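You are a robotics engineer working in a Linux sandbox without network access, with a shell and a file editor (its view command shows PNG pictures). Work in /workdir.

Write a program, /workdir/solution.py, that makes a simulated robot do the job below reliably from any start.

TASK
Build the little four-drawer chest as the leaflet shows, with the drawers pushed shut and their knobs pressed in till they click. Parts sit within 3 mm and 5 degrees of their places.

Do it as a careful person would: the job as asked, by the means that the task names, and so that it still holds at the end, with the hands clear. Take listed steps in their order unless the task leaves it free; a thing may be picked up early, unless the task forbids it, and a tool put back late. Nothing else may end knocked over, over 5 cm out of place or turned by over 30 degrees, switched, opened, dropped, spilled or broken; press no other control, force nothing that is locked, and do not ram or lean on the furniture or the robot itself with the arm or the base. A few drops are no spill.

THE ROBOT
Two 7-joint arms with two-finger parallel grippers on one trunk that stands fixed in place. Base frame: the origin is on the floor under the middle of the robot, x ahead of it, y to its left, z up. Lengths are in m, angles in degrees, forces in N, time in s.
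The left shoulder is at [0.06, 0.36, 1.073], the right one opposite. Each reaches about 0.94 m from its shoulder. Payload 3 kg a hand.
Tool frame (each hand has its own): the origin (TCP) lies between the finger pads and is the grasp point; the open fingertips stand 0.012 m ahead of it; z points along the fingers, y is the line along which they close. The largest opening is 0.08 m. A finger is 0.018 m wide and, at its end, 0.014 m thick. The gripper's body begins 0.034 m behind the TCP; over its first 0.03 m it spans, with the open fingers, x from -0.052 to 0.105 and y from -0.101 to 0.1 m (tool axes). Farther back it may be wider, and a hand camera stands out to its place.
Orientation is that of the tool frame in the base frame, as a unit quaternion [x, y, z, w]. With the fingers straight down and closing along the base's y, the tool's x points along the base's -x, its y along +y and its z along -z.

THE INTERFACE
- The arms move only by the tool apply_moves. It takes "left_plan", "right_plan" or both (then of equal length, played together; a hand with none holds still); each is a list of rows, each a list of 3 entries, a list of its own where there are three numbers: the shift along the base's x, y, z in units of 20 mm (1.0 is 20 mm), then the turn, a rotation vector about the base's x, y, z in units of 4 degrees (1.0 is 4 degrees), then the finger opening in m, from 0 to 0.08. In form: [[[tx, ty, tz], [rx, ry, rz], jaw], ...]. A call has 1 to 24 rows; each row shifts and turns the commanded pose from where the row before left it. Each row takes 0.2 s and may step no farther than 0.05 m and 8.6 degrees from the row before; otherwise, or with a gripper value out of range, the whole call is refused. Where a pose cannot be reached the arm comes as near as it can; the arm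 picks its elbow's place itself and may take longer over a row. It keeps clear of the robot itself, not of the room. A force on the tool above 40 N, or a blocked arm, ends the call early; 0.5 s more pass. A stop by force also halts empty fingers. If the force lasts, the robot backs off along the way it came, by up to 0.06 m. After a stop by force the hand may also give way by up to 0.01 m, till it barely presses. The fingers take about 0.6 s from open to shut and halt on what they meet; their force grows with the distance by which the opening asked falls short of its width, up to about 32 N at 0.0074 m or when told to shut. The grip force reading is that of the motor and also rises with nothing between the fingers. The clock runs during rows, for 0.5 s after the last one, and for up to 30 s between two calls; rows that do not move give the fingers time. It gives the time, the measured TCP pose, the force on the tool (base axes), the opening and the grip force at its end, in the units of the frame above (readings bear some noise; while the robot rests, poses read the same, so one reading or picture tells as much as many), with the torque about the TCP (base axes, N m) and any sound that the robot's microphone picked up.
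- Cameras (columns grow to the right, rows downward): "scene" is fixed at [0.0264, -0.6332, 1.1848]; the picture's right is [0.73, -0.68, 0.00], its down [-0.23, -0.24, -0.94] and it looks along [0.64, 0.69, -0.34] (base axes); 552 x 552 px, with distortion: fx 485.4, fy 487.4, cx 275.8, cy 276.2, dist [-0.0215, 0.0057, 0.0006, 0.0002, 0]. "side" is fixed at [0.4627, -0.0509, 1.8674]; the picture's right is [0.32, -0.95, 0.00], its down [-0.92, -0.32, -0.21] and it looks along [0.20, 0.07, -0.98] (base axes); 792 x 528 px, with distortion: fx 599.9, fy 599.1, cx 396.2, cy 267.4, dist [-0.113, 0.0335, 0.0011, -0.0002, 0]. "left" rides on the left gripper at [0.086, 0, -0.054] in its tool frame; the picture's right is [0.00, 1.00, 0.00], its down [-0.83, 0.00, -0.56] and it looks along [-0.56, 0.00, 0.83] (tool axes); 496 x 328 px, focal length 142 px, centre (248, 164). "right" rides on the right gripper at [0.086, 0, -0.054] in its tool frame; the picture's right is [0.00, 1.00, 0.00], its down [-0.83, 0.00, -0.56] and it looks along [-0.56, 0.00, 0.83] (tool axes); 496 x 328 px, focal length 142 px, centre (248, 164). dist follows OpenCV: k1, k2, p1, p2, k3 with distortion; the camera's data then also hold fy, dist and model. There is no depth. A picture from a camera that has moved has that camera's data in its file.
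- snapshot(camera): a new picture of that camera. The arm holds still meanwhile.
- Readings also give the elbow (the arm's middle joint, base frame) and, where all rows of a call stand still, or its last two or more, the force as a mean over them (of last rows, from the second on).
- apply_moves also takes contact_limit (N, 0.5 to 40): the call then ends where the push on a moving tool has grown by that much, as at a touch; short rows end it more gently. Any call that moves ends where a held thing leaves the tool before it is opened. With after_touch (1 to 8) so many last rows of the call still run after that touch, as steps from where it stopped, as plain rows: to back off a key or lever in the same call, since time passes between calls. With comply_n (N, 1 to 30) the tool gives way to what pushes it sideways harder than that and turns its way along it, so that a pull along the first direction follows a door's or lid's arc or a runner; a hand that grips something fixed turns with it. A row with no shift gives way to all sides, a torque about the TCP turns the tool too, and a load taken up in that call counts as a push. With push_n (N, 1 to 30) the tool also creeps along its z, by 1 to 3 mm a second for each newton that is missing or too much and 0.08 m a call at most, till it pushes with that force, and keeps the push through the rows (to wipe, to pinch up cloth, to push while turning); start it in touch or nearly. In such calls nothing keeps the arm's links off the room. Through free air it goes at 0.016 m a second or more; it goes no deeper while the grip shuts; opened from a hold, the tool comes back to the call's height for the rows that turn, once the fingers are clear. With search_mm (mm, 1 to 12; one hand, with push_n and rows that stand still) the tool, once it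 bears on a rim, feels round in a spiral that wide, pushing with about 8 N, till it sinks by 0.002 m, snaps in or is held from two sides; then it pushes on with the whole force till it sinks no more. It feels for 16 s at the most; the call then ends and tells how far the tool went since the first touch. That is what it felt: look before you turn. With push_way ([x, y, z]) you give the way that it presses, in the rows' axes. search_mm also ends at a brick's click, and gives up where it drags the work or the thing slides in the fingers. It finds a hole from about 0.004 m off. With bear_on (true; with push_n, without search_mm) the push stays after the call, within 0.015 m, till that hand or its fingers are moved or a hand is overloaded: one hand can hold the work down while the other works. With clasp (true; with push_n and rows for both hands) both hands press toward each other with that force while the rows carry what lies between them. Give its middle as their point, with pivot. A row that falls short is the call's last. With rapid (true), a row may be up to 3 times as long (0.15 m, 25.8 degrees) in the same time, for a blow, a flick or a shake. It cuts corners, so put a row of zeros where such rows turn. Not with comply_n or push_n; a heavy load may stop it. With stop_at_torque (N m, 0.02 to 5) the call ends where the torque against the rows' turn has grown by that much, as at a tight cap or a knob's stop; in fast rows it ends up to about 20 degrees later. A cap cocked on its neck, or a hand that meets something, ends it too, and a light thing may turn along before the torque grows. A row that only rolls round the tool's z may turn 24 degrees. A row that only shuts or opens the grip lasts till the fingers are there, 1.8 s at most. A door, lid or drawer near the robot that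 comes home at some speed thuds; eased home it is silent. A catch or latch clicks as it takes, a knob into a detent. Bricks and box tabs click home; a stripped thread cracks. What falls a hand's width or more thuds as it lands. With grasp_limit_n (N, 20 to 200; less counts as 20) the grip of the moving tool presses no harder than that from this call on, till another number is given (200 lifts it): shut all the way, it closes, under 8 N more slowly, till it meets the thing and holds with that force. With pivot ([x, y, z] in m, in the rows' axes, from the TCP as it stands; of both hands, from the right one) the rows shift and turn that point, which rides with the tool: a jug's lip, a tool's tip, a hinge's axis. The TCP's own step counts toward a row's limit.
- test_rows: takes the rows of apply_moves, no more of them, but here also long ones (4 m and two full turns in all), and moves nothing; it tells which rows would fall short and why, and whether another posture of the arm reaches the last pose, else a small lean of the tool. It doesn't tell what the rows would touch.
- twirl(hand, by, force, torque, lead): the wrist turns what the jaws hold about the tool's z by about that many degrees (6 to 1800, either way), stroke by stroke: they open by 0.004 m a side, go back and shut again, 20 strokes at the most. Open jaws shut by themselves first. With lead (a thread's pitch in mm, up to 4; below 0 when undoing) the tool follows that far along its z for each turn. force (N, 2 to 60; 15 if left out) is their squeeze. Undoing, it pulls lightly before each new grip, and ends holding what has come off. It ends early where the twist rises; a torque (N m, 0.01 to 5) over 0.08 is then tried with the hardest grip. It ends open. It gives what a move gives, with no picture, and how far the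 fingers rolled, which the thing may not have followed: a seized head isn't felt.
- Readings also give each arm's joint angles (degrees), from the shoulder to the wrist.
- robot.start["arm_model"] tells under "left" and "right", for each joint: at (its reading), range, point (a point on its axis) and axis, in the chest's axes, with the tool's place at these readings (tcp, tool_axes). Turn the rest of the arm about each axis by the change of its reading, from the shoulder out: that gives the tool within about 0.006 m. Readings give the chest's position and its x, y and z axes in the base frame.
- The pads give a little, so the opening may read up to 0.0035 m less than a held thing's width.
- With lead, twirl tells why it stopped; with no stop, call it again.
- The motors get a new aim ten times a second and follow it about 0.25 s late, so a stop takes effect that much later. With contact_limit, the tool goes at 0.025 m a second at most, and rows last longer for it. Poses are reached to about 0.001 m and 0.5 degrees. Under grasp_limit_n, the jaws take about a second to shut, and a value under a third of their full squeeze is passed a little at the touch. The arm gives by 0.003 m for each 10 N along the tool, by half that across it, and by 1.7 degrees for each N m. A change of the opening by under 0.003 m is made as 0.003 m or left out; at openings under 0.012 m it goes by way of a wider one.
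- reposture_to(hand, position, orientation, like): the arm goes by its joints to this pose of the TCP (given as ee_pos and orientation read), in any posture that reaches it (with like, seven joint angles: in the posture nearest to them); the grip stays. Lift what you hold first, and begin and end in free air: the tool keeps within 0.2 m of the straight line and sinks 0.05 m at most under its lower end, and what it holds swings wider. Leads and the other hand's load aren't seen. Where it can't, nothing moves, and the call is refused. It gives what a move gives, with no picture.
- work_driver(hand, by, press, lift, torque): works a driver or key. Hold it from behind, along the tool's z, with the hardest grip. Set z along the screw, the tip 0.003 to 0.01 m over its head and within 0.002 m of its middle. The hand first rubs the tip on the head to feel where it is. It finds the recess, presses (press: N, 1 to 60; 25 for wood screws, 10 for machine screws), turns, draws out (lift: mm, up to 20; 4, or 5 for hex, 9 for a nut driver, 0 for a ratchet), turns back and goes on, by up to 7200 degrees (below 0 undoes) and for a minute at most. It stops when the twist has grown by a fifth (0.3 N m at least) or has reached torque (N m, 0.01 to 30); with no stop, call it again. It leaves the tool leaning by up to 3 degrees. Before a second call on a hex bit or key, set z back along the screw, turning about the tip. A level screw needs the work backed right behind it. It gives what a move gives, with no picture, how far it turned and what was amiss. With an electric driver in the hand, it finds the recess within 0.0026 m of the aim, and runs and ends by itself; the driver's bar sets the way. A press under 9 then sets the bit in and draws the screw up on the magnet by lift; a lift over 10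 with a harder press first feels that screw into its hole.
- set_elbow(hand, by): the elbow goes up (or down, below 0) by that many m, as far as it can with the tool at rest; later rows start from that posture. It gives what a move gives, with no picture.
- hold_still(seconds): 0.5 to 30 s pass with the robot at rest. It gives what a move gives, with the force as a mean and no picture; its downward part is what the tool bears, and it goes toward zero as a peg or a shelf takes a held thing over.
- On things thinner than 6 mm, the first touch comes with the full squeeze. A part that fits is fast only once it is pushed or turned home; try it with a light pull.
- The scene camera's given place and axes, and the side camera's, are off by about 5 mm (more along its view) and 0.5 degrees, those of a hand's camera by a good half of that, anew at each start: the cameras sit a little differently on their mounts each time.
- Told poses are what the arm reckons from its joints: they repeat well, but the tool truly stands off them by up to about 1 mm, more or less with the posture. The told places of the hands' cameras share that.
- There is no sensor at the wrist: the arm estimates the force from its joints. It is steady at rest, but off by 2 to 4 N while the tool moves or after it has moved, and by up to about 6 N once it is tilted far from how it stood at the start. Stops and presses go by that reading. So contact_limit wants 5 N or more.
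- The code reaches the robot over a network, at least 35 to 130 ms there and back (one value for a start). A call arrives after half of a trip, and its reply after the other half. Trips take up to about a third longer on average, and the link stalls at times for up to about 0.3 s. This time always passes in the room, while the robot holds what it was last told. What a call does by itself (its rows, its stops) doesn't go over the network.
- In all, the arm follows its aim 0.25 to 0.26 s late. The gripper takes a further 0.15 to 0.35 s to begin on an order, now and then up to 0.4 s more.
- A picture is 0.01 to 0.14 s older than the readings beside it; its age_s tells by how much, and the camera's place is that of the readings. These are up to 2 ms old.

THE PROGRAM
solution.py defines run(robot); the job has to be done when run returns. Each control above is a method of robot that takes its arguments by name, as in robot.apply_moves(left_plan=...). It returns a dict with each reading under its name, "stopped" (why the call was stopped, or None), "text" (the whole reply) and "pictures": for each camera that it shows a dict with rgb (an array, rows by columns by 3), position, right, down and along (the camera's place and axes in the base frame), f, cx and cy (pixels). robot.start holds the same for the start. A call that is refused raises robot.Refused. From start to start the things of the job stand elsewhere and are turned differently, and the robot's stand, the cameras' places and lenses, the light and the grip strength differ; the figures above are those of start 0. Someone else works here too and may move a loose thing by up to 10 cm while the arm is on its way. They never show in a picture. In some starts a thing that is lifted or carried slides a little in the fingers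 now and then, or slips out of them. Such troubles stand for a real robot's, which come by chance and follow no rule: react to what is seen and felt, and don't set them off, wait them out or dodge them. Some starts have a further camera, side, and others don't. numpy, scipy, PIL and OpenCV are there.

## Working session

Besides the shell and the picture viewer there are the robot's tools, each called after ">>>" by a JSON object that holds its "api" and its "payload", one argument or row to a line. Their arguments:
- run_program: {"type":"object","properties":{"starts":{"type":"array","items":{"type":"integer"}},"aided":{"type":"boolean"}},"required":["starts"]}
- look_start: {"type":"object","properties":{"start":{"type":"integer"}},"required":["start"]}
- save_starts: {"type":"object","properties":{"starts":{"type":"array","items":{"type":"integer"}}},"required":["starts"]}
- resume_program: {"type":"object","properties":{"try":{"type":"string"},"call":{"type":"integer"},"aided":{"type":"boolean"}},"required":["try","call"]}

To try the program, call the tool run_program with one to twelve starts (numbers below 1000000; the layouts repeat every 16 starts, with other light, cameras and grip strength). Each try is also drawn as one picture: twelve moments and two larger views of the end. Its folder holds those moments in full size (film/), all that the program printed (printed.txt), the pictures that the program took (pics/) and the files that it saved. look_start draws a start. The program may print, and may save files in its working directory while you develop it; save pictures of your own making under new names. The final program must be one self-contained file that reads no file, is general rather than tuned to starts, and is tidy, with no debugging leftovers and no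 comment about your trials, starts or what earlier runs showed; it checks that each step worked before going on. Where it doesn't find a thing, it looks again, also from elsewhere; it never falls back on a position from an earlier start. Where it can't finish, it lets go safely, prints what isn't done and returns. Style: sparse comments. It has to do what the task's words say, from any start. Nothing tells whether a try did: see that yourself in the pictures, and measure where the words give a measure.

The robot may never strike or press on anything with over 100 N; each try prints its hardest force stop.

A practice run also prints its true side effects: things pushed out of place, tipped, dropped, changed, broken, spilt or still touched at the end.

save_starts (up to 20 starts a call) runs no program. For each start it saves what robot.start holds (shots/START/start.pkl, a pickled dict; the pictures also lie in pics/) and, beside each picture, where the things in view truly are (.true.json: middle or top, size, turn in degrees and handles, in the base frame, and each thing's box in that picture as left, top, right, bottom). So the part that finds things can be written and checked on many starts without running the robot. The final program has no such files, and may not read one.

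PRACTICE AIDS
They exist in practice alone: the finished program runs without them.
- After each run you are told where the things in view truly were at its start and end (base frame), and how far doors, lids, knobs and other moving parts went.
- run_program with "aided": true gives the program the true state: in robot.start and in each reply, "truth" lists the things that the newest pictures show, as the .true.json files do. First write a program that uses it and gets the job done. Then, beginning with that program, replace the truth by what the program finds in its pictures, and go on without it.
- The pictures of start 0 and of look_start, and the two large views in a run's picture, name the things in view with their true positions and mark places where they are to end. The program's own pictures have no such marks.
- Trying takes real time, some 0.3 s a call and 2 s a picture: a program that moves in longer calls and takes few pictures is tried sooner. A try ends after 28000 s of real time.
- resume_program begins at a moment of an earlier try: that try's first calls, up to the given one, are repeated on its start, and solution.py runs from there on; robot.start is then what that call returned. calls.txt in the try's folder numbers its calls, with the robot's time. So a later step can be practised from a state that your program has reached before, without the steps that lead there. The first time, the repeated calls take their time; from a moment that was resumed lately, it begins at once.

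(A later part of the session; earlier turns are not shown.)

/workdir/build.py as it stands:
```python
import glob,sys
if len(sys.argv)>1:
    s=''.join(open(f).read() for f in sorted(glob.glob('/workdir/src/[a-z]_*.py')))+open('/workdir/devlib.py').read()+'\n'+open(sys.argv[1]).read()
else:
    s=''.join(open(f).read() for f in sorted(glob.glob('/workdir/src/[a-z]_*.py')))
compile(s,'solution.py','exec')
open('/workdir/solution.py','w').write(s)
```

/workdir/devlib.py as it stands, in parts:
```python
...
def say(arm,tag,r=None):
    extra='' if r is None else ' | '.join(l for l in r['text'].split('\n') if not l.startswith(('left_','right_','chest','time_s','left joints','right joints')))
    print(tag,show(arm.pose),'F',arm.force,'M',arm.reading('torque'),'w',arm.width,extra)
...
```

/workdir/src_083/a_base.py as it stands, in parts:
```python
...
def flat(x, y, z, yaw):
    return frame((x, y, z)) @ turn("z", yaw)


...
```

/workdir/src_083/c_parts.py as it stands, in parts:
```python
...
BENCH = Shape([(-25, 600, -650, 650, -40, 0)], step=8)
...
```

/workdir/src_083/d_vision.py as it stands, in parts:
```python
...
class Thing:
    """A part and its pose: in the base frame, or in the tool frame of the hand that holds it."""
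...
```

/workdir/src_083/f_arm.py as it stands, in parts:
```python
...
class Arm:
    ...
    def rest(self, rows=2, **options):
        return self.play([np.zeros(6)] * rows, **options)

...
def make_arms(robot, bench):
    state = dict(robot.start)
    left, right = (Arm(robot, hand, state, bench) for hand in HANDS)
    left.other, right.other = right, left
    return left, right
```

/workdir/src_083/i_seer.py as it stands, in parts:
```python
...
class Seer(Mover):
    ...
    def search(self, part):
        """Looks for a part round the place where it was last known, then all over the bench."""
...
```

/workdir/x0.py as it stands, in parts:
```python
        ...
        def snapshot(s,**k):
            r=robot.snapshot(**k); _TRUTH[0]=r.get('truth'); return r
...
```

View /workdir/runs/084_start124/film.png

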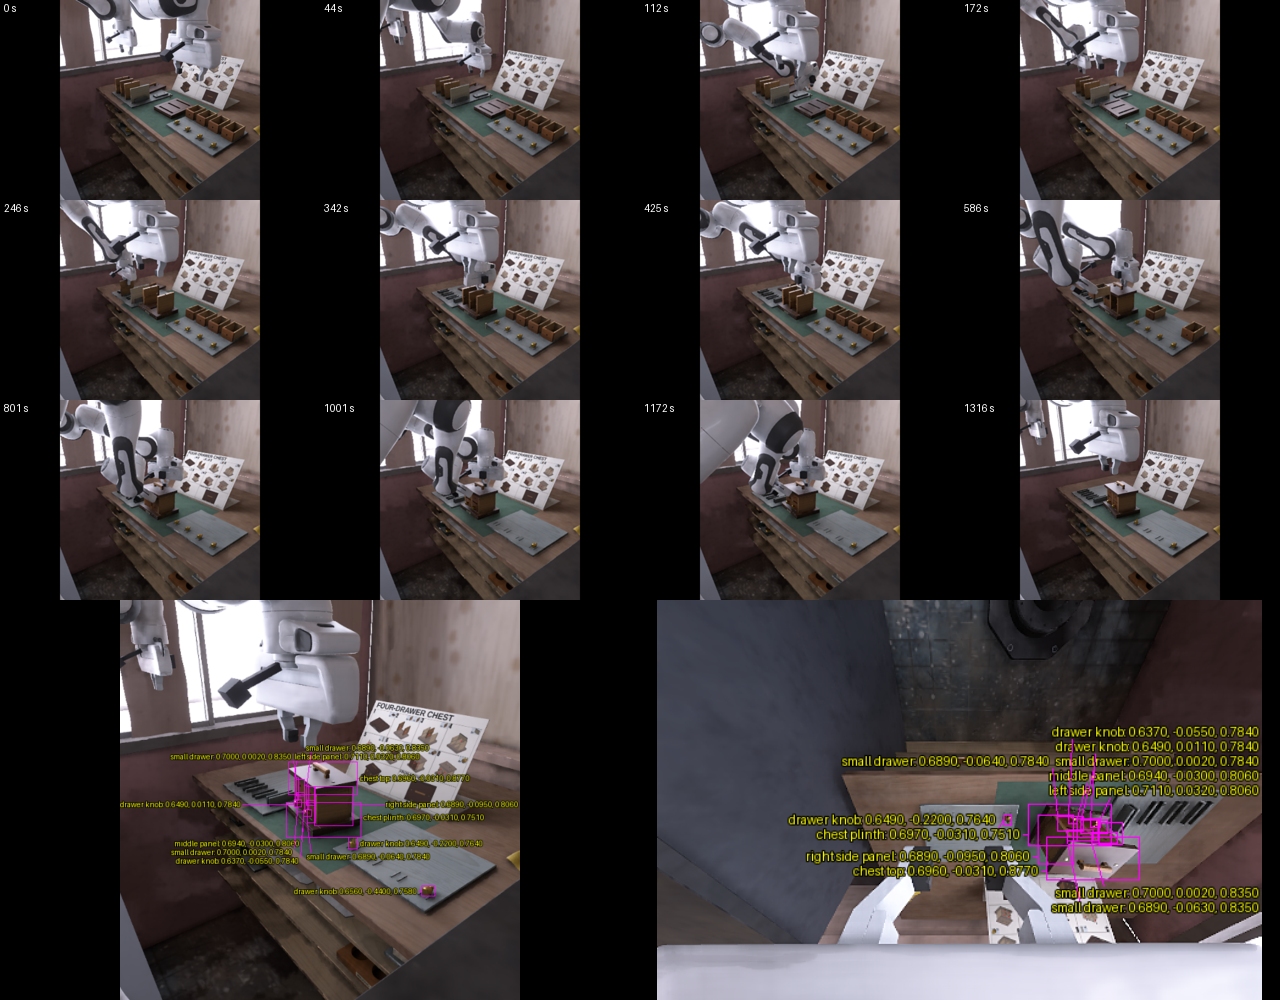

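View /workdir/runs/084_start129/film.png

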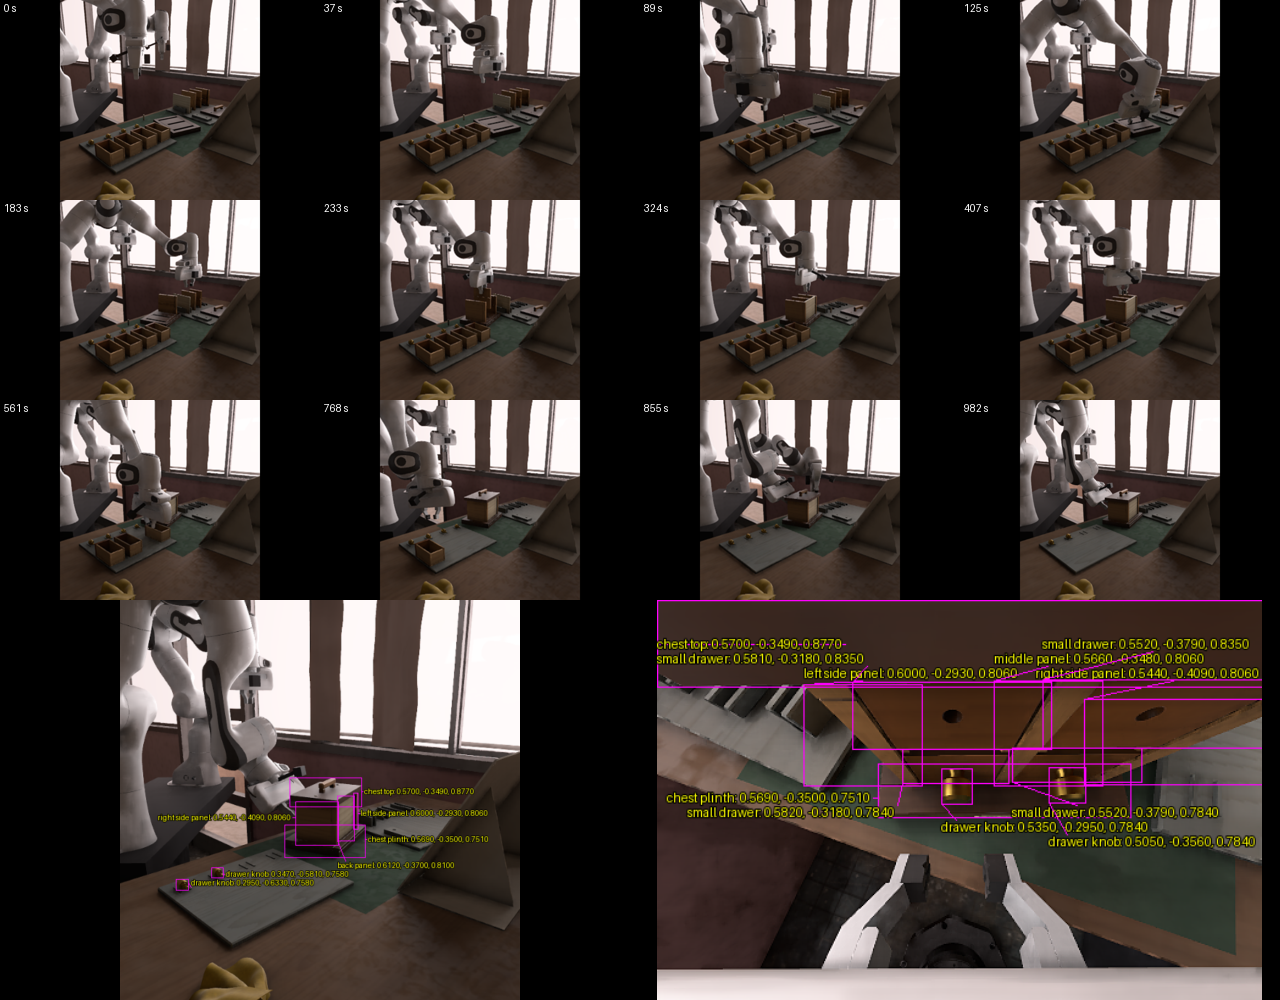

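```bash
cd /workdir; ls runs/084_start124 runs/084_start129; ls runs/084_start124/pics | wc -l;  tail -n 60 runs/084_start129/calls.txt | cut -c1-260; cat xr.py; cat x0.py
```

```text
runs/084_start124:
calls.txt
film
film.png
pics
printed.txt
solution.py

runs/084_start129:
calls.txt
film
film.png
pics
printed.txt
solution.py
330
660 909.7 s apply_moves
661 909.8 s snapshot
662 910.7 s apply_moves
663 912.5 s apply_moves
664 913.5 s apply_moves
665 914.2 s apply_moves
666 915.8 s apply_moves
667 915.9 s snapshot
668 916.2 s test_rows
669 921.6 s apply_moves
670 922.4 s apply_moves
671 922.5 s test_rows
672 922.6 s test_rows
673 922.7 s test_rows
674 928.1 s apply_moves
675 929.5 s apply_moves
676 929.5 s snapshot
677 932.1 s apply_moves
678 933.5 s apply_moves
679 934.8 s apply_moves
680 935.1 s test_rows
681 936.4 s apply_moves
682 937.2 s apply_moves
683 941.2 s reposture_to
684 941.6 s test_rows
685 941.7 s test_rows
686 941.7 s test_rows
687 941.8 s test_rows
688 941.9 s test_rows
689 942.0 s test_rows
690 942.4 s test_rows
691 942.4 s test_rows
692 942.5 s test_rows
693 942.6 s test_rows
694 942.7 s test_rows
695 947.3 s apply_moves
696 947.4 s snapshot
697 949.1 s apply_moves
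698 949.1 s snapshot
699 951.0 s apply_moves
700 952.1 s apply_moves
701 953.1 s apply_moves
702 956.5 s apply_moves
703 957.8 s test_rows
704 961.2 s apply_moves
705 961.2 s snapshot
706 963.4 s apply_moves
707 963.5 s snapshot
708 964.9 s apply_moves
709 965.0 s snapshot
710 967.4 s apply_moves
711 968.6 s apply_moves
712 969.7 s apply_moves
713 970.5 s apply_moves
714 972.1 s apply_moves
715 973.8 s set_elbow
716 975.5 s apply_moves
717 975.6 s test_rows
718 981.2 s apply_moves
719 982.3 s apply_moves
"""xr.py RUN K [hooks.py] [last]: builds a solution that resumes at step K of RUN; prints the call number"""
import sys,glob,pickle,os,numpy as np
d=sorted(glob.glob('/workdir/runs/%s*'%sys.argv[1]))[0]; E=[]
with open(d+'/checks.pkl','rb') as f:
    while 1:
        try: E.append(pickle.load(f))
        except EOFError: break
calls=[(int(l.split()[0]),float(l.split()[1])) for l in open(d+'/calls.txt') if l.split() and l.split()[0].isdigit() and 'test_rows' not in l and 'snapshot' not in l]
call=lambda e:max(n for n,t in calls if t<=e['t']+0.06)
if len(sys.argv)<3: print(' '.join('%d:%s@%d'%(e['k'],e['name'],call(e)) for e in E)); sys.exit()
e=next(e for e in E if e['k']==int(sys.argv[2])); last=int(sys.argv[4]) if len(sys.argv)>4 else 99
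s=open('x0.py').read()+'''
_E=pickle.loads(%r); _SKIP[0]=_E['k']-1
_J2=Job.__init__
class _Done(Exception): pass
def _j2(self,r):
    r.start.setdefault('pictures',{})
    for h in HANDS:
        if h not in r.start['pictures']: r.start['pictures'][h]=r.snapshot(camera=h)['pictures'][h]
    _J2(self,r); W=self.world; e=_E
    W.rack.pose,W.board.pose,W.bench.pose=e['rack'],e['board'],e['bench']; W.leaflet.shape=Shape(e['leaflet'][0].reshape(-1,6)/MM,step=12); W.leaflet.pose=e['leaflet'][1]
    for p,(pose,hand,fitted,seat),more in zip(W.parts,e['parts'],e['more']):
        if fitted: W.attach(p,seat)
        p.pose,p.hand=pose,hand; p.origin,p.colours,p.match,p.count=more
    self.station=e['station']
    for a,jaw,X in zip(self.arms,e['jaws'],e['eyes']):
        a.jaw=jaw; a.eye.pose=X
        if e['steadying']==a.hand: self.steadying=a
Job.__init__=_j2
Job.choose_station=lambda self:None
_att0=Job.attempt
def _att2(self,step,*a):
    if _K[0]>=%d: raise SystemError('done')
    _att0(self,step,*a)
Job.attempt=_att2
'''%(pickle.dumps(e),last)
if len(sys.argv)>3 and sys.argv[3]!='-': s+=open(sys.argv[3]).read()
open('/tmp/exp.py','w').write(s); os.system('python3 build.py /tmp/exp.py'); print(d.split('/')[-1],'call',call(e),e['name'])
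import time, traceback
def note(x):
    with open('trace.txt','a') as f: f.write('# %s\n'%x)
_attempt=Job.attempt; _K=[0]; _SKIP=[0]
def _att(self,step,*a):
    _K[0]+=1
    if _K[0]<=_SKIP[0]: return
    note('# '+step.__name__)
    W=self.world
    if self.station is not None:
        e=dict(k=_K[0],name=step.__name__,t=self.arms[0].state['time_s'],bench=W.bench.pose,leaflet=(W.leaflet.shape.boxes,W.leaflet.pose),rack=W.rack.pose,board=W.board.pose,
           parts=[(p.pose,p.hand,p.fitted,p.seat) for p in W.parts],more=[(p.origin,p.colours,p.match,p.count) for p in W.parts],station=self.station,steadying=self.steadying and self.steadying.hand,eyes=[a.eye.pose for a in self.arms],jaws=[a.jaw for a in self.arms],aims=[a.aim for a in self.arms])
        with open('checks.pkl','ab') as f: pickle.dump(e,f)
    _attempt(self,step,*a)
    print('%s%.0f'%(step.__name__[4:7],self.arms[0].state['time_s']),end=' ')
Job.attempt=_att
_T=Trouble.__init__
def _t(self,m,*a):
    _T(self,m,*a); note('TROUBLE '+m); job=_JOB[0]; W=job.world
    e=dict(msg=m,state={k:v for k,v in job.arms[0].state.items() if k!='pictures'},bench=W.bench.pose,leaflet=(W.leaflet.shape.boxes,W.leaflet.pose),rack=W.rack.pose,board=W.board.pose,
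           parts=[(p.pose,p.hand,p.fitted,p.seat) for p in W.parts],station=job.station,steadying=job.steadying and job.steadying.hand,eyes=[a.eye.pose for a in job.arms],jaws=[a.jaw for a in job.arms],nviews=_N[0])
    with open('troubles.pkl','ab') as f: pickle.dump(e,f)
_JOB=[None]; _J=Job.__init__
def _j(self,r): _J(self,r); _JOB[0]=self
Job.__init__=_j
Trouble.__init__=_t
def _event(job,kind,view,thing,before):
    W=job.world
    e=dict(kind=kind,n=view.n,i=W.parts.index(thing),before=before,after=thing.pose,match=thing.match,eye=view.eye.pose,rack=W.rack.pose,board=W.board.pose,
           parts=[(p.pose,p.hand,p.fitted,p.seat) for p in W.parts],truth=view.truth,t=job.arms[0].state['time_s'])
    with open('events.pkl','ab') as f: pickle.dump(e,f)
def _err(view,thing):
    if not view.truth: return ''
    c=move(view.placed(thing),(PLINTH if thing.name=='plinth' else thing.shape).middle)
    d=min((np.array(t['centre'])-c for t in view.truth if 'centre' in t and (thing.name.split()[0] in t['name'])),key=np.linalg.norm,default=np.ones(3))
    return ' TRUE%s'%np.round(d*1e3,1)
_sight=Seer.sight
def _s(self,view,thing,*a,**k):
    b=thing.pose
    try: d=_sight(self,view,thing,*a,**k)
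    finally:
        note('sight v%d %s m%.2f %s%s'%(view.n,thing.name,thing.match,show(thing.pose),_err(view,thing))); _event(self,'sight',view,thing,b)
    return d
Seer.sight=_s
_sd=Seer.sight_dowel
def _s3(self,arm,dowel,here):
    b=dowel.pose
    try: _sd(self,arm,dowel,here)
    finally:
        view=_V[0]; note('sight v%d dowel m%.2f %s%s'%(view.n,dowel.match,show(dowel.pose),_err(view,dowel))); _event(self,'sight',view,dowel,b)
Seer.sight_dowel=_s3; _V=[None]
_sh=Seer.sight_held
def _s2(self,view,part):
    b=part.pose; _sh(self,view,part); arm=self.arms[HANDS.index(part.hand)]
    note('held v%d %s m%.2f off %s%s'%(view.n,part.name,part.match,show(arm.grip_used.pose@part.pose),_err(view,part))); _event(self,'held',view,part,b)
Seer.sight_held=_s2
_bs=Seer.back_has_shifted
def _s4(self,arm):
    b=arm.held.gripped; r=_bs(self,arm); view=_V[0]; part=arm.held
    note('across v%d %s m%.2f off %s%s'%(view.n,r,part.match,show(arm.grip_used.pose@part.pose),_err(view,part))); _event(self,'across',view,part,b); return r
Seer.back_has_shifted=_s4
_V2=View.__init__; _N=[0]; _TRUTH=[None]
def _num(self,*a,**k):
    _V2(self,*a,**k); self.n=_N[0]; _N[0]+=1; self.truth=_TRUTH[0]; _V[0]=self
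View.__init__=_num
_cf=Arm.can_follow; _TEXT=['']
def _c(self,*poses):
    ok=_cf(self,*poses)
    if not ok: note('test %s n%d %s'%(self.hand[0],len(poses),re.sub(r'row [\d, ]+ ','',_TEXT[0].split('short:')[-1])[:80].replace('\n',' ')))
    return ok
Arm.can_follow=_c
_ro=Mover.route
def _r(self,arm,B,*a):
    w=_ro(self,arm,B,*a)
    if w is None: note('noroute %s %s'%(arm.hand[0],show(B)))
    return w
Mover.route=_r
_run=run
def run(robot):
    class Spy:
        def __getattr__(s,k): return getattr(robot,k)
        def test_rows(s,**k):
            _TEXT[0]='refused'; r=robot.test_rows(**k); _TEXT[0]=r['text']; return r
        def snapshot(s,**k):
            r=robot.snapshot(**k); _TRUTH[0]=r.get('truth'); return r
    try: _run(Spy())
    except SystemError: pass
    except Exception: print(traceback.format_exc()[-900:])
import signal
def _alarm(*a): raise RuntimeError('watchdog')
_call1=Arm.call
def _watched(self,*a,**k):
    try: signal.signal(signal.SIGVTALRM,_alarm); signal.setitimer(signal.ITIMER_VIRTUAL,150)
    except ValueError: pass
    return _call1(self,*a,**k)
Arm.call=_watched
```

```bash
cd /workdir && export OMP_NUM_THREADS=1; python3 xr.py 083_start113; python3 xr.py 082_start108; cat devlib.py; sed -n '560,760p' runs/084_start124/calls.txt | awk '{printf "%s %s %s | ", $1,$2,substr($4,1,2)}'; ls runs/084_start124/pics | tail -n 90 | tr '\n' ' '
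```

```text
3:bring_plinth@74 4:fit_panel@115 5:fit_panel@141 6:fit_panel@169 7:fit_back@196 8:fit_dowel@230 9:fit_dowel@268 10:fit_top@308 11:fit_drawer@331 12:shut@371 13:fit_drawer@378 14:shut@442 15:fit_drawer@449 16:shut@511 17:fit_drawer@518 18:shut@583 19:fit_knob@590 20:fit_knob@613 21:fit_knob@688 22:fit_knob@778
3:bring_plinth@72 4:fit_panel@128 5:fit_panel@154 6:fit_panel@180 7:fit_back@210 8:fit_dowel@244 9:fit_dowel@281 10:fit_top@324 11:fit_drawer@377 12:shut@411 13:fit_drawer@419 14:shut@455 15:fit_drawer@463 16:shut@525 17:fit_drawer@533 18:shut@610 19:fit_knob@617 20:fit_knob@639 21:fit_knob@662 22:fit_knob@762

import pickle
np.set_printoptions(suppress=True,linewidth=200)
def show(T):
    return '%s r%s'%(np.round(T[:3,3]*1000,1),np.round(Rotation.from_matrix(T[:3,:3]).as_euler('xyz',degrees=True),1))
def truth_things(truth):
    out=[]
    for t in [t for t in truth if 'foot_top_z' in t]:
        x,y,z=t['centre']; T=flat(x,y,t['foot_top_z'][0],t['yaw']); n=t['name']
        m={'chest plinth':(PLINTH,mm(0,0,0)),'left side panel':(LEFT_SIDE,mm(-3,0,0)),'right side panel':(RIGHT_SIDE,mm(3,0,0)),'middle panel':(MIDDLE,mm(0,0,0)),'back panel':(BACK,mm(0,0,0)),'dowel':(DOWEL,mm(0,0,0)),'chest top':(TOP,mm(0,0,0)),'small drawer':(DRAWER,mm(0,0,0)),'drawer knob':(KNOB,mm(0,0,10))}
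        if n in m: out.append(Thing(n,m[n][0],T@m[n][1]))
    return out
def tr(arm,name):
    return [(t['centre'],t['yaw'],t['tilt']) for t in arm.state['truth'] if t['name']==name]
def say(arm,tag,r=None):
    extra='' if r is None else ' | '.join(l for l in r['text'].split('\n') if not l.startswith(('left_','right_','chest','time_s','left joints','right joints')))
    print(tag,show(arm.pose),'F',arm.force,'M',arm.reading('torque'),'w',arm.width,extra)
_call=Arm.call
def _traced(self,control,**a):
    r=_call(self,control,**a)
    extra=' | '.join(l for l in r['text'].split('\n') if not l.startswith(('left_','right_','chest','time_s','left joints','right joints','stops so far')))
    opts={k:v for k,v in a.items() if not k.endswith('_plan') and k not in('like','orientation','position')}
    n=len(a.get(self.hand+'_plan',[]))
    with open('trace.txt','a') as f: f.write('%.1f %s %s n%d %s %s F%s w%.4f %s @e%s q%s M%s\n'%(r['time_s'],self.hand[0],control[:5],n,opts or '',show(self.pose),self.force,self.width,extra[:200],np.round(self.reading('elbow')*100).astype(int).tolist(),np.round(np.degrees(self.joints)).astype(int).tolist(),np.round(self.reading('torque'),2).tolist()))
    return r
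Arm.call=_traced
_LOG=[]
_View=View.__init__
def _logged(self,picture,eye,jaw,other_tool=None):
    _View(self,picture,eye,jaw,other_tool)
    d={k:(np.asarray(v,np.uint8) if k=='rgb' else v) for k,v in picture.items()}
    with open('views.pkl','ab') as f: pickle.dump((eye.hand,d,jaw,other_tool,eye.pose),f)
View.__init__=_logged
560 745.5 te | 561 751.6 ap | 562 753.2 ap | 563 753.3 te | 564 753.3 te | 565 753.4 te | 566 758.8 ap | 567 760.6 ap | 568 760.6 sn | 569 763.1 ap | 570 764.5 ap | 571 765.9 ap | 572 766.9 se | 573 767.2 te | 574 768.5 ap | 575 771.6 re | 576 771.7 te | 577 771.8 te | 578 771.9 te | 579 775.3 ap | 580 775.3 sn | 581 776.9 ap | 582 777.0 sn | 583 779.4 ap | 584 781.0 ap | 585 782.0 ap | 586 785.4 ap | 587 785.5 te | 588 790.5 ap | 589 790.6 sn | 590 792.1 ap | 591 793.9 ap | 592 794.0 sn | 593 795.8 ap | 594 797.5 ap | 595 799.5 ap | 596 800.7 ap | 597 801.4 ap | 598 802.8 ap | 599 804.4 ap | 600 804.5 te | 601 804.5 te | 602 804.6 te | 603 805.9 ap | 604 809.2 ap | 605 810.6 ap | 606 810.6 sn | 607 811.6 te | 608 811.6 te | 609 811.7 te | 610 814.5 ap | 611 814.6 sn | 612 816.2 ap | 613 816.2 sn | 614 818.2 ap | 615 819.4 ap | 616 820.3 ap | 617 823.7 ap | 618 823.9 te | 619 827.2 ap | 620 827.2 sn | 621 828.6 ap | 622 828.7 sn | 623 831.1 ap | 624 832.5 ap | 625 833.7 ap | 626 834.5 ap | 627 836.0 ap | 628 837.3 se | 629 837.6 te | 630 837.7 te | 631 837.8 te | 632 837.9 te | 633 838.0 te | 634 842.0 ap | 635 843.5 re | 636 843.6 te | 637 843.6 te | 638 843.7 te | 639 846.4 ap | 640 846.5 sn | 641 848.2 ap | 642 848.3 sn | 643 850.2 ap | 644 851.4 ap | 645 852.3 ap | 646 855.7 ap | 647 856.0 te | 648 859.1 ap | 649 859.2 sn | 650 860.6 ap | 651 860.6 sn | 652 862.0 ap | 653 862.1 sn | 654 864.5 ap | 655 865.8 ap | 656 866.8 ap | 657 867.6 ap |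 658 869.1 ap | 659 870.9 ap | 660 871.0 te | 661 876.4 ap | 662 878.1 ap | 663 878.9 ap | 664 879.2 te | 665 879.3 te | 666 879.5 te | 667 884.4 ap | 668 884.4 sn | 669 886.9 ap | 670 887.0 sn | 671 888.6 ap | 672 889.8 ap | 673 890.7 ap | 674 892.3 ap | 675 892.4 te | 676 894.8 ap | 677 894.8 sn | 678 895.7 ap | 679 897.5 ap | 680 898.5 ap | 681 899.2 ap | 682 900.6 ap | 683 900.7 sn | 684 901.1 te | 685 906.5 ap | 686 907.5 ap | 687 907.6 te | 688 907.6 te | 689 907.7 te | 690 913.1 ap | 691 914.9 ap | 692 915.0 sn | 693 917.5 ap | 694 918.9 ap | 695 920.2 ap | 696 920.5 te | 697 922.4 ap | 698 925.5 re | 699 925.6 te | 700 925.6 te | 701 925.7 te | 702 929.1 ap | 703 929.1 sn | 704 930.9 ap | 705 931.0 sn | 706 932.7 ap | 707 933.9 ap | 708 934.9 ap | 709 938.2 ap | 710 938.4 te | 711 943.1 ap | 712 943.2 sn | 713 945.6 ap | 714 945.6 sn | 715 948.1 ap | 716 949.3 ap | 717 966.7 ap | 718 968.5 ap | 719 970.2 ap | 720 972.0 ap | 721 974.2 ap | 722 974.2 sn | 723 976.5 ap | 724 976.6 sn | 725 978.1 ap | 726 978.1 sn | 727 979.6 ap | 728 979.6 sn | 729 982.2 ap | 730 983.4 ap | 731 1000.6 ap | 732 1002.3 ap | 733 1004.1 ap | 734 1005.9 ap | 735 1007.8 ap | 736 1008.3 te | 737 1009.2 te | 738 1009.6 te | 739 1010.5 te | 740 1015.9 ap | 741 1017.0 ap | 742 1017.1 sn | 743 1017.9 ap | 744 1021.4 ap | 745 1022.5 ap | 746 1023.3 ap | 747 1024.7 ap | 748 1024.7 sn | 749 1026.2 se | 750 1026.4 te | 751 1026.5 te | 752 1026.6 te | 753 1029.3 ap | 754 1029.4 sn | 755 1031.1 ap | 756 1031.2 sn | 757 1033.1 ap | 758 1034.3 ap | 759 1035.3 ap | 760 1038.6 ap | 725_right.json 725_right.png 731_right.json 731_right.png 740_left.json 740_left.png 751_right.json 751_right.png 753_right.json 753_right.png 761_right.json 761_right.png 763_right.json 763_right.png 771_right.json 771_right.png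 773_right.json 773_right.png 775_right.json 775_right.png 777_right.json 777_right.png 792_right.json 792_right.png 798_right.json 798_right.png 804_right.json 804_right.png 806_right.json 806_right.png 813_right.json 813_right.png 815_right.json 815_right.png 817_right.json 817_right.png 819_right.json 819_right.png 827_right.json 827_right.png 829_right.json 829_right.png 831_right.json 831_right.png 833_right.json 833_right.png 843_right.json 843_right.png 849_right.json 849_right.png 866_left.json 866_left.png 878_right.json 878_right.png 880_right.json 880_right.png 882_right.json 882_right.png 889_right.json 889_right.png 891_right.json 891_right.png 893_right.json 893_right.png 900_right.json 900_right.png 902_right.json 902_right.png 913_right.json 913_right.png 919_right.json 919_right.png 935_left.json 935_left.png 946_right.json 946_right.png 948_right.json 948_right.png 955_right.json 955_right.png 957_right.json 957_right.png 964_right.json 964_right.png 966_right.json 966_right.png 981_right.json 981_right.png 988_right.json 988_right.png 
```

```bash
cd /workdir && ls runs/084_start124/pics | grep png | tail -n 75 | head -n 40 | tr '\n' ' '; cat > sheet.py <<'E'
import sys,cv2,numpy as np,glob
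d=sys.argv[1]; x0,x1,y0,y1,z=map(int,sys.argv[2].split(',')); ims=[]
for n in sys.argv[4:]:
    f=glob.glob('runs/%s/pics/%s_*.png'%(d,n))[0]; im=cv2.resize(cv2.imread(f)[y0:y1,x0:x1],None,fx=z,fy=z,interpolation=cv2.INTER_CUBIC)
    im=(255*(im/255.)**0.7).astype(np.uint8); cv2.putText(im,n,(5,20),0,0.7,(0,255,255),2); ims.append(im)
c=int(sys.argv[3])
while len(ims)%c: ims.append(ims[0]*0)
cv2.imwrite('/tmp/sheet.png',np.vstack([np.hstack(ims[i:i+c]) for i in range(0,len(ims),c)]))
E
```

```text
513_right.png 520_right.png 526_right.png 536_left.png 549_right.png 551_right.png 559_right.png 562_right.png 577_right.png 588_right.png 590_right.png 597_right.png 603_right.png 612_left.png 625_right.png 627_right.png 634_right.png 637_right.png 652_right.png 657_right.png 659_right.png 666_right.png 668_right.png 687_right.png 689_right.png 696_right.png 698_right.png 700_right.png 715_right.png 717_right.png 725_right.png 731_right.png 740_left.png 751_right.png 753_right.png 761_right.png 763_right.png 771_right.png 773_right.png 775_right.png 
```

```bash
cd /workdir && python3 sheet.py 084_start124 178,318,20,240,2 6 634 637 666 668 696 700 761 763 771 773 775 777 813 819 827 833 889 893
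```

```text
(no output)
```

View /tmp/sheet.png

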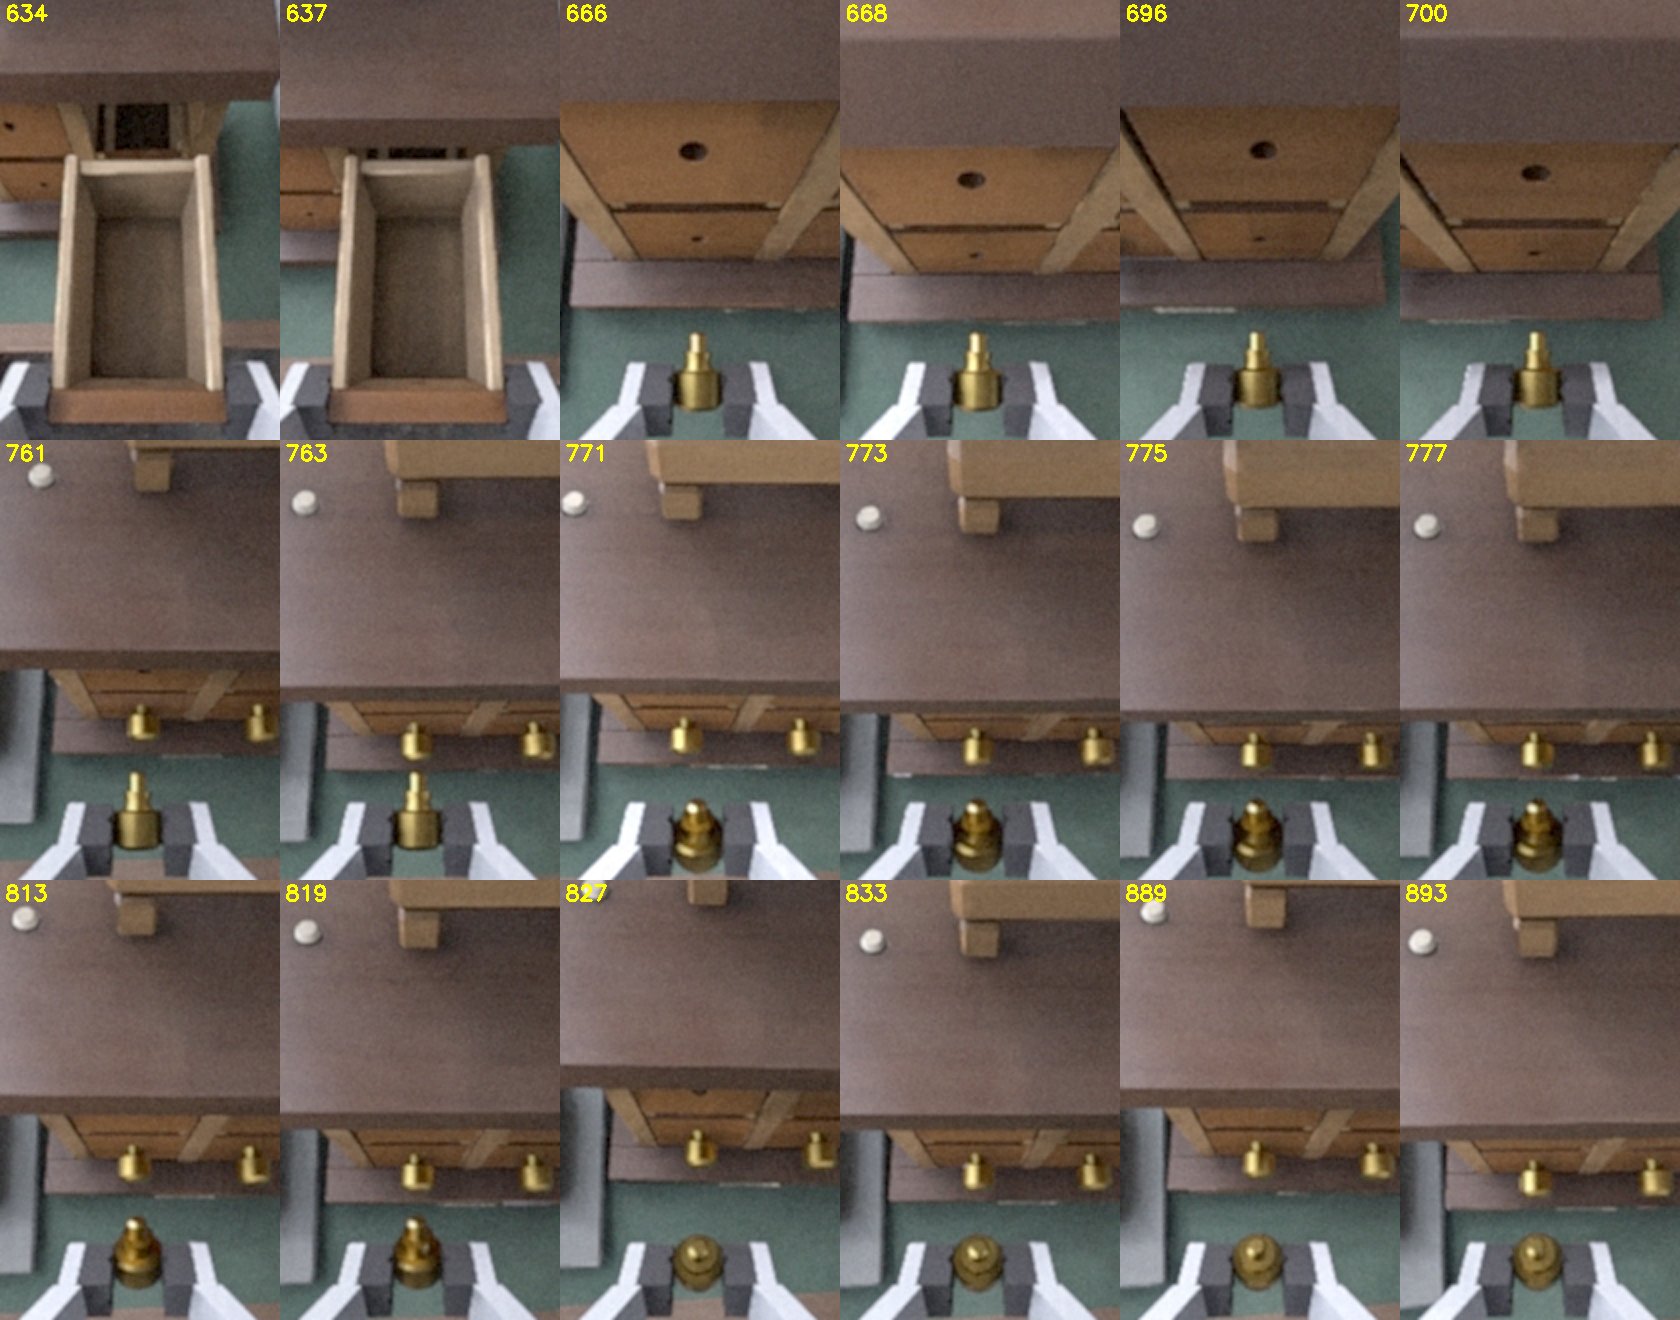

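```bash
cd /workdir && cat > y1.py <<'E'
def run(robot):
    bench=Thing('bench',BENCH,flat(0.55,0,0.74,0))
    L,R=make_arms(robot,bench); R.jaw=0; L.jaw=0
    def st(tag,r=None):
        T=robot.snapshot(camera='right')['truth']
        say(R,tag,r); print('  L',L.force)
        print('  ',[(t['name'][-6:],t['centre'],t['yaw'],t.get('tilt')) for t in T if t['name'] in('drawer knob','small drawer','chest plinth') and (t['centre'][2]>0.81 or 'plinth' in t['name'])])
    st('start')
    print([t for t in robot.snapshot(camera='right')['truth'] if t['name']=='drawer knob' and t['centre'][2]>0.81])
    r=R.rest(2); st('rest',r)
    r=R.rest(2,push_n=9,push_way=[1,0,0],search_mm=4); st('search',r)
E
python3 build.py y1.py
```

```text
(no output)
```

>>> {"api": "resume_program", "payload": {
  "try": "084_start124",
  "call": 716,
  "aided": true
}}

```text
start 124: the program ran to its end; ended at 967 s after 6 calls; force stops 0; side effects: cc top is still touched; cc knob2 is still touched; picture: runs/085_start124/film.png
truly, at the start (base frame, m): chest plinth middle [0.754, -0.084, 0.751], turned -177.0 degrees; left side panel middle [0.638, 0.312, 0.801], turned -90.0 degrees; right side panel middle [0.638, 0.188, 0.801], turned -90.0 degrees; middle panel middle [0.635, 0.25, 0.801], turned -90.0 degrees; back panel middle [0.65, 0.11, 0.797], turned 0.0 degrees; dowel middle [0.838, 0.051, 0.755], turned -35.0 degrees; dowel middle [0.644, 0.134, 0.764], turned -6.0 degrees; chest top middle [0.83, 0.247, 0.768], turned 11.0 degrees; small drawer middle [0.782, -0.221, 0.771], turned -90.0 degrees; small drawer middle [0.782, -0.294, 0.771], turned -90.0 degrees; small drawer middle [0.782, -0.367, 0.771], turned -90.0 degrees; small drawer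 middle [0.782, -0.44, 0.771], turned -90.0 degrees; drawer knob middle [0.656, -0.22, 0.758], turned -90.0 degrees; drawer knob middle [0.656, -0.293, 0.758], turned -90.0 degrees; drawer knob middle [0.656, -0.366, 0.758], turned -90.0 degrees; drawer knob middle [0.656, -0.439, 0.758], turned -90.0 degrees
truly, at the end (base frame, m): chest plinth middle [0.681, -0.037, 0.751], turned -91.0 degrees; left side panel middle [0.686, 0.027, 0.806], turned -91.0 degrees; right side panel middle [0.683, -0.101, 0.806], turned -91.0 degrees; middle panel middle [0.677, -0.037, 0.806], turned -91.0 degrees; back panel middle [0.728, -0.038, 0.81], turned -91.0 degrees; dowel middle [0.683, 0.03, 0.859], turned 145.0 degrees; dowel middle [0.68, -0.104, 0.859], turned -102.0 degrees; chest top middle [0.681, -0.037, 0.877], turned 89.0 degrees; small drawer middle [0.68, -0.004, 0.835], turned -91.0 degrees; small drawer middle [0.679, -0.003, 0.784], turned -91.0 degrees; small drawer middle [0.677, -0.07, 0.784], turned -91.0 degrees; small drawer middle [0.678, -0.07, 0.835], turned -91.0 degrees; drawer knob middle [0.626, -0.002, 0.784], turned -91.0 degrees; drawer knob middle [0.625, -0.069, 0.784], turned -91.0 degrees; drawer knob middle [0.622, -0.004, 0.846], turned -99.0 degrees; drawer knob middle [0.656, -0.441, 0.758], turned -90.0 degrees
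start [609.4  -3.2 845.6] r[-179.8  -47.4   -1.1] F [-0.4  1.9 -1.2] M [-0.02 -0.31 -0.12] w 0.0165 
  L [-1.4 -2.5 24.5]
   [('plinth', [0.68, -0.037, 0.751], -91.0, 0), ('drawer', [0.678, -0.003, 0.835], -91.0, 90), ('drawer', [0.677, -0.07, 0.835], -91.0, 90), ('r knob', [0.619, -0.003, 0.837], -91.0, 93)]
[{'name': 'drawer knob', 'centre': [0.619, -0.003, 0.837], 'size': [0.018, 0.018, 0.026], 'yaw': -91.0, 'tilt': 93, 'foot_top_z': [0.826, 0.847]}]
rest [609.1  -3.1 845.3] r[-179.8  -47.4   -1.1] F [ 0.3  1.9 -1.6] M [-0.01 -0.32 -0.1 ] w 0.0165 
  L [-1.3 -2.8 24.5]
   [('plinth', [0.68, -0.037, 0.751], -91.0, 0), ('drawer', [0.678, -0.003, 0.835], -91.0, 90), ('drawer', [0.677, -0.07, 0.835], -91.0, 90), ('r knob', [0.619, -0.003, 0.837], -91.0, 93)]
search [617.   -4.6 849.5] r[179.8 -47.   -1.1] F [-0.6  0.5 -1.9] M [ 0.03 -0.42 -0.08] w 0.0167 the right tool went since the first touch: [0.0075, -0.0014, 0.0036] | stopped in row 2 (right hand): it sank and bears again, or is held from two sides; the commanded pose is now the measured one
  L [ 2.2 -4.1 24.7]
   [('plinth', [0.681, -0.037, 0.751], -91.0, 0), ('drawer', [0.68, -0.004, 0.835], -91.0, 90), ('drawer', [0.678, -0.07, 0.835], -91.0, 90), ('r knob', [0.622, -0.004, 0.846], -99.0, 132)]
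```

```bash
cd /workdir; cat > n6.py <<'E'
import glob,re,sys,numpy as np
for d in sorted(glob.glob('runs/07[5]*')+glob.glob('runs/08[23]*')):
    try: L=open(d+'/trace.txt').read().split('# # fit_knob')[1:]
    except: continue
    out=[]
    for b in L:
        h=re.findall(r'held v\d+ knob m(\S+) .*TRUE\[(.*?)\]',b)
        lines=[l for l in b.split('\n') if l and not l.startswith('#')]
        s=''
        for p,l in zip(lines,lines[1:]):
            if 'search_mm' in l:
                w=re.search(r'touch: \[(.*?)\]',l)
                s+=' S%.0fs%s'%(float(l.split()[0])-float(p.split()[0]),np.round(np.array(eval(w.group(1)))*1e3,1) if w else '')
        out.append('m%s z%s%s'%(h[-1][0],h[-1][1].split()[-1],s) if h else '-')
    print(d[5:],' | '.join(out))
E
python3 n6.py
```

```text
075_start101 m0.65 z0.4 | m0.40 z-0.3 | m0.58 z0.3 | m0.57 z-0.2 S2s[0.9 0.3 0.7]
075_start93 m0.49 z-0.5 S6s[ 8.3 -2.3  0.6] | m0.39 z-0. S5s[ 7.8 -1.8  0.2] | m0.56 z-0.5 | m0.59 z-0.3 S2s[ 0.9 -0.4  0.5]
075_start94 
075_start95 m0.59 z-1.3 S2s[0.7 0.  0.6] | m0.55 z-1. S2s[ 0.9 -0.4  0.7] | m0.51 z-0.9 S2s[ 0.9 -0.4  0.2] | m0.42 z-1.
075_start96 m0.49 z-0.3 | m0.45 z0.3 | m0.55 z0.5 | m0.47 z0.4 S4s[ 7.6 -1.   0.2]
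075_start97 m0.54 z0.8 | m0.41 z0.6 | m0.64 z0.6 | m0.65 z0.7
075_start98 m0.56 z1.4 | m0.55 z2.2 | m0.45 z1.4 | m0.63 z1.9 S2s[ 0.9 -0.2 -0.4]
075_start99 m0.55 z1.1 S10s[ 9.7 -0.5  2.7] | m0.51 z0.9 S2s[ 0.7 -0.4  0.3] | m0.53 z0.4 S4s[ 7.6 -1.3  0.7] | m0.64 z-0.2 S2s[ 0.9 -0.4  0.7]
082_start102 m0.63 z2.6 | m0.51 z1.7 | m0.48 z2.1 | m0.45 z1.7
082_start103 m0.40 z-0.6 S3s[ 6.2 -0.9  0.8] | m0.45 z-0.3 | m0.47 z-0.4 S2s[ 6.  -0.5  0.9] | m0.58 z0.5
082_start104 m0.47 z-0.3 | m0.62 z0.1 S5s[ 7.4 -2.1  0.2] | m0.59 z0.3 S2s[0.8 0.3 0.1] | m0.65 z0.1
082_start105 m0.60 z0.4 | m0.56 z0.5 | m0.80 z0.6 | m0.68 z0.6
082_start106 m0.43 z1.5 | m0.47 z1.9 | m0.46 z2.6 S2s[ 0.8 -0.4 -0.4] | m0.44 z2.3 S2s[ 0.8  0.1 -0.6]
082_start107 m0.49 z1.3 | m0.38 z0.8 | m0.47 z1.4 S2s[0.8 0.2 0.2] | m0.45 z1.9
082_start108 m0.56 z-0.5 | m0.46 z-0.2 S3s[ 6.1 -0.9  0.9] | m0.45 z-0.1 | m0.53 z0.7 S4s[ 7.5  1.2 -0.4]
082_start109 m0.41 z0.9 | m0.63 z0. S6s[ 7.5 -2.9  0.1] | m0.48 z0.4 | m0.51 z0.6
083_start110 m0.39 z-0.8 S2s[ 0.8 -0.4  0.4] | m0.45 z0.1 S5s[ 7.8 -2.5  0.9] | m0.43 z-0.6 S3s[ 6.5 -1.1  0.5] | m0.58 z-0.
083_start111 m0.56 z0.6 S2s[ 0.6 -0.3  0.6] | m0.53 z1.3 | m0.56 z1.6 | m0.52 z0.7
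083_start112 m0.76 z1.7 | m0.52 z1.6 | m0.59 z1.5 | m0.65 z1.8
083_start113 m0.58 z0.5 | m0.36 z0.6 | m0.49 z1.2 | m0.45 z0.8
083_start114 m0.47 z1.8 | m0.48 z1.3 | m0.54 z1.6 | m0.49 z1.5
083_start115 m0.78 z0.8 | m0.55 z1.3 S2s[ 0.8 -0.5  1. ] | m0.59 z0.8 | m0.46 z0.1
083_start116 m0.43 z1.6 S2s[ 0.8 -0.3  0.5] | m0.37 z1.1 | m0.34 z1.3 S2s[1. 0. 1.] | m0.34 z0.4
083_start117 m0.37 z1. S6s[ 8.8 -2.6  0.6] | m0.44 z1. S2s[ 0.8 -0.3  0.8] | m0.42 z1. | m0.71 z1.1 S2s[ 1.1 -0.7  0.1]
083_start118 m0.48 z0.3 S2s[ 0.7 -0.3  0.6] | m0.48 z1. | m0.47 z0.7 S2s[ 0.8 -0.7  0.6] | m0.54 z0.5
083_start119 m0.52 z1.3 S2s[ 0.7 -0.3  0.8] | m0.42 z1.3 | m0.48 z1.9 | m0.57 z0.5
083_start120 m0.70 z1.3 | m0.74 z1.2 S2s[0.8 0.  0.6] | m0.59 z1.3 S2s[ 0.9 -0.7  0.4] | m0.64 z0.6
083_start121 m0.54 z1. | m0.34 z1. S2s[1.  0.2 0.3] | m0.47 z0.3 S2s[ 6.5 -0.2  1.2] | m0.56 z1.2 S2s[0.7 0.1 0.7]
```

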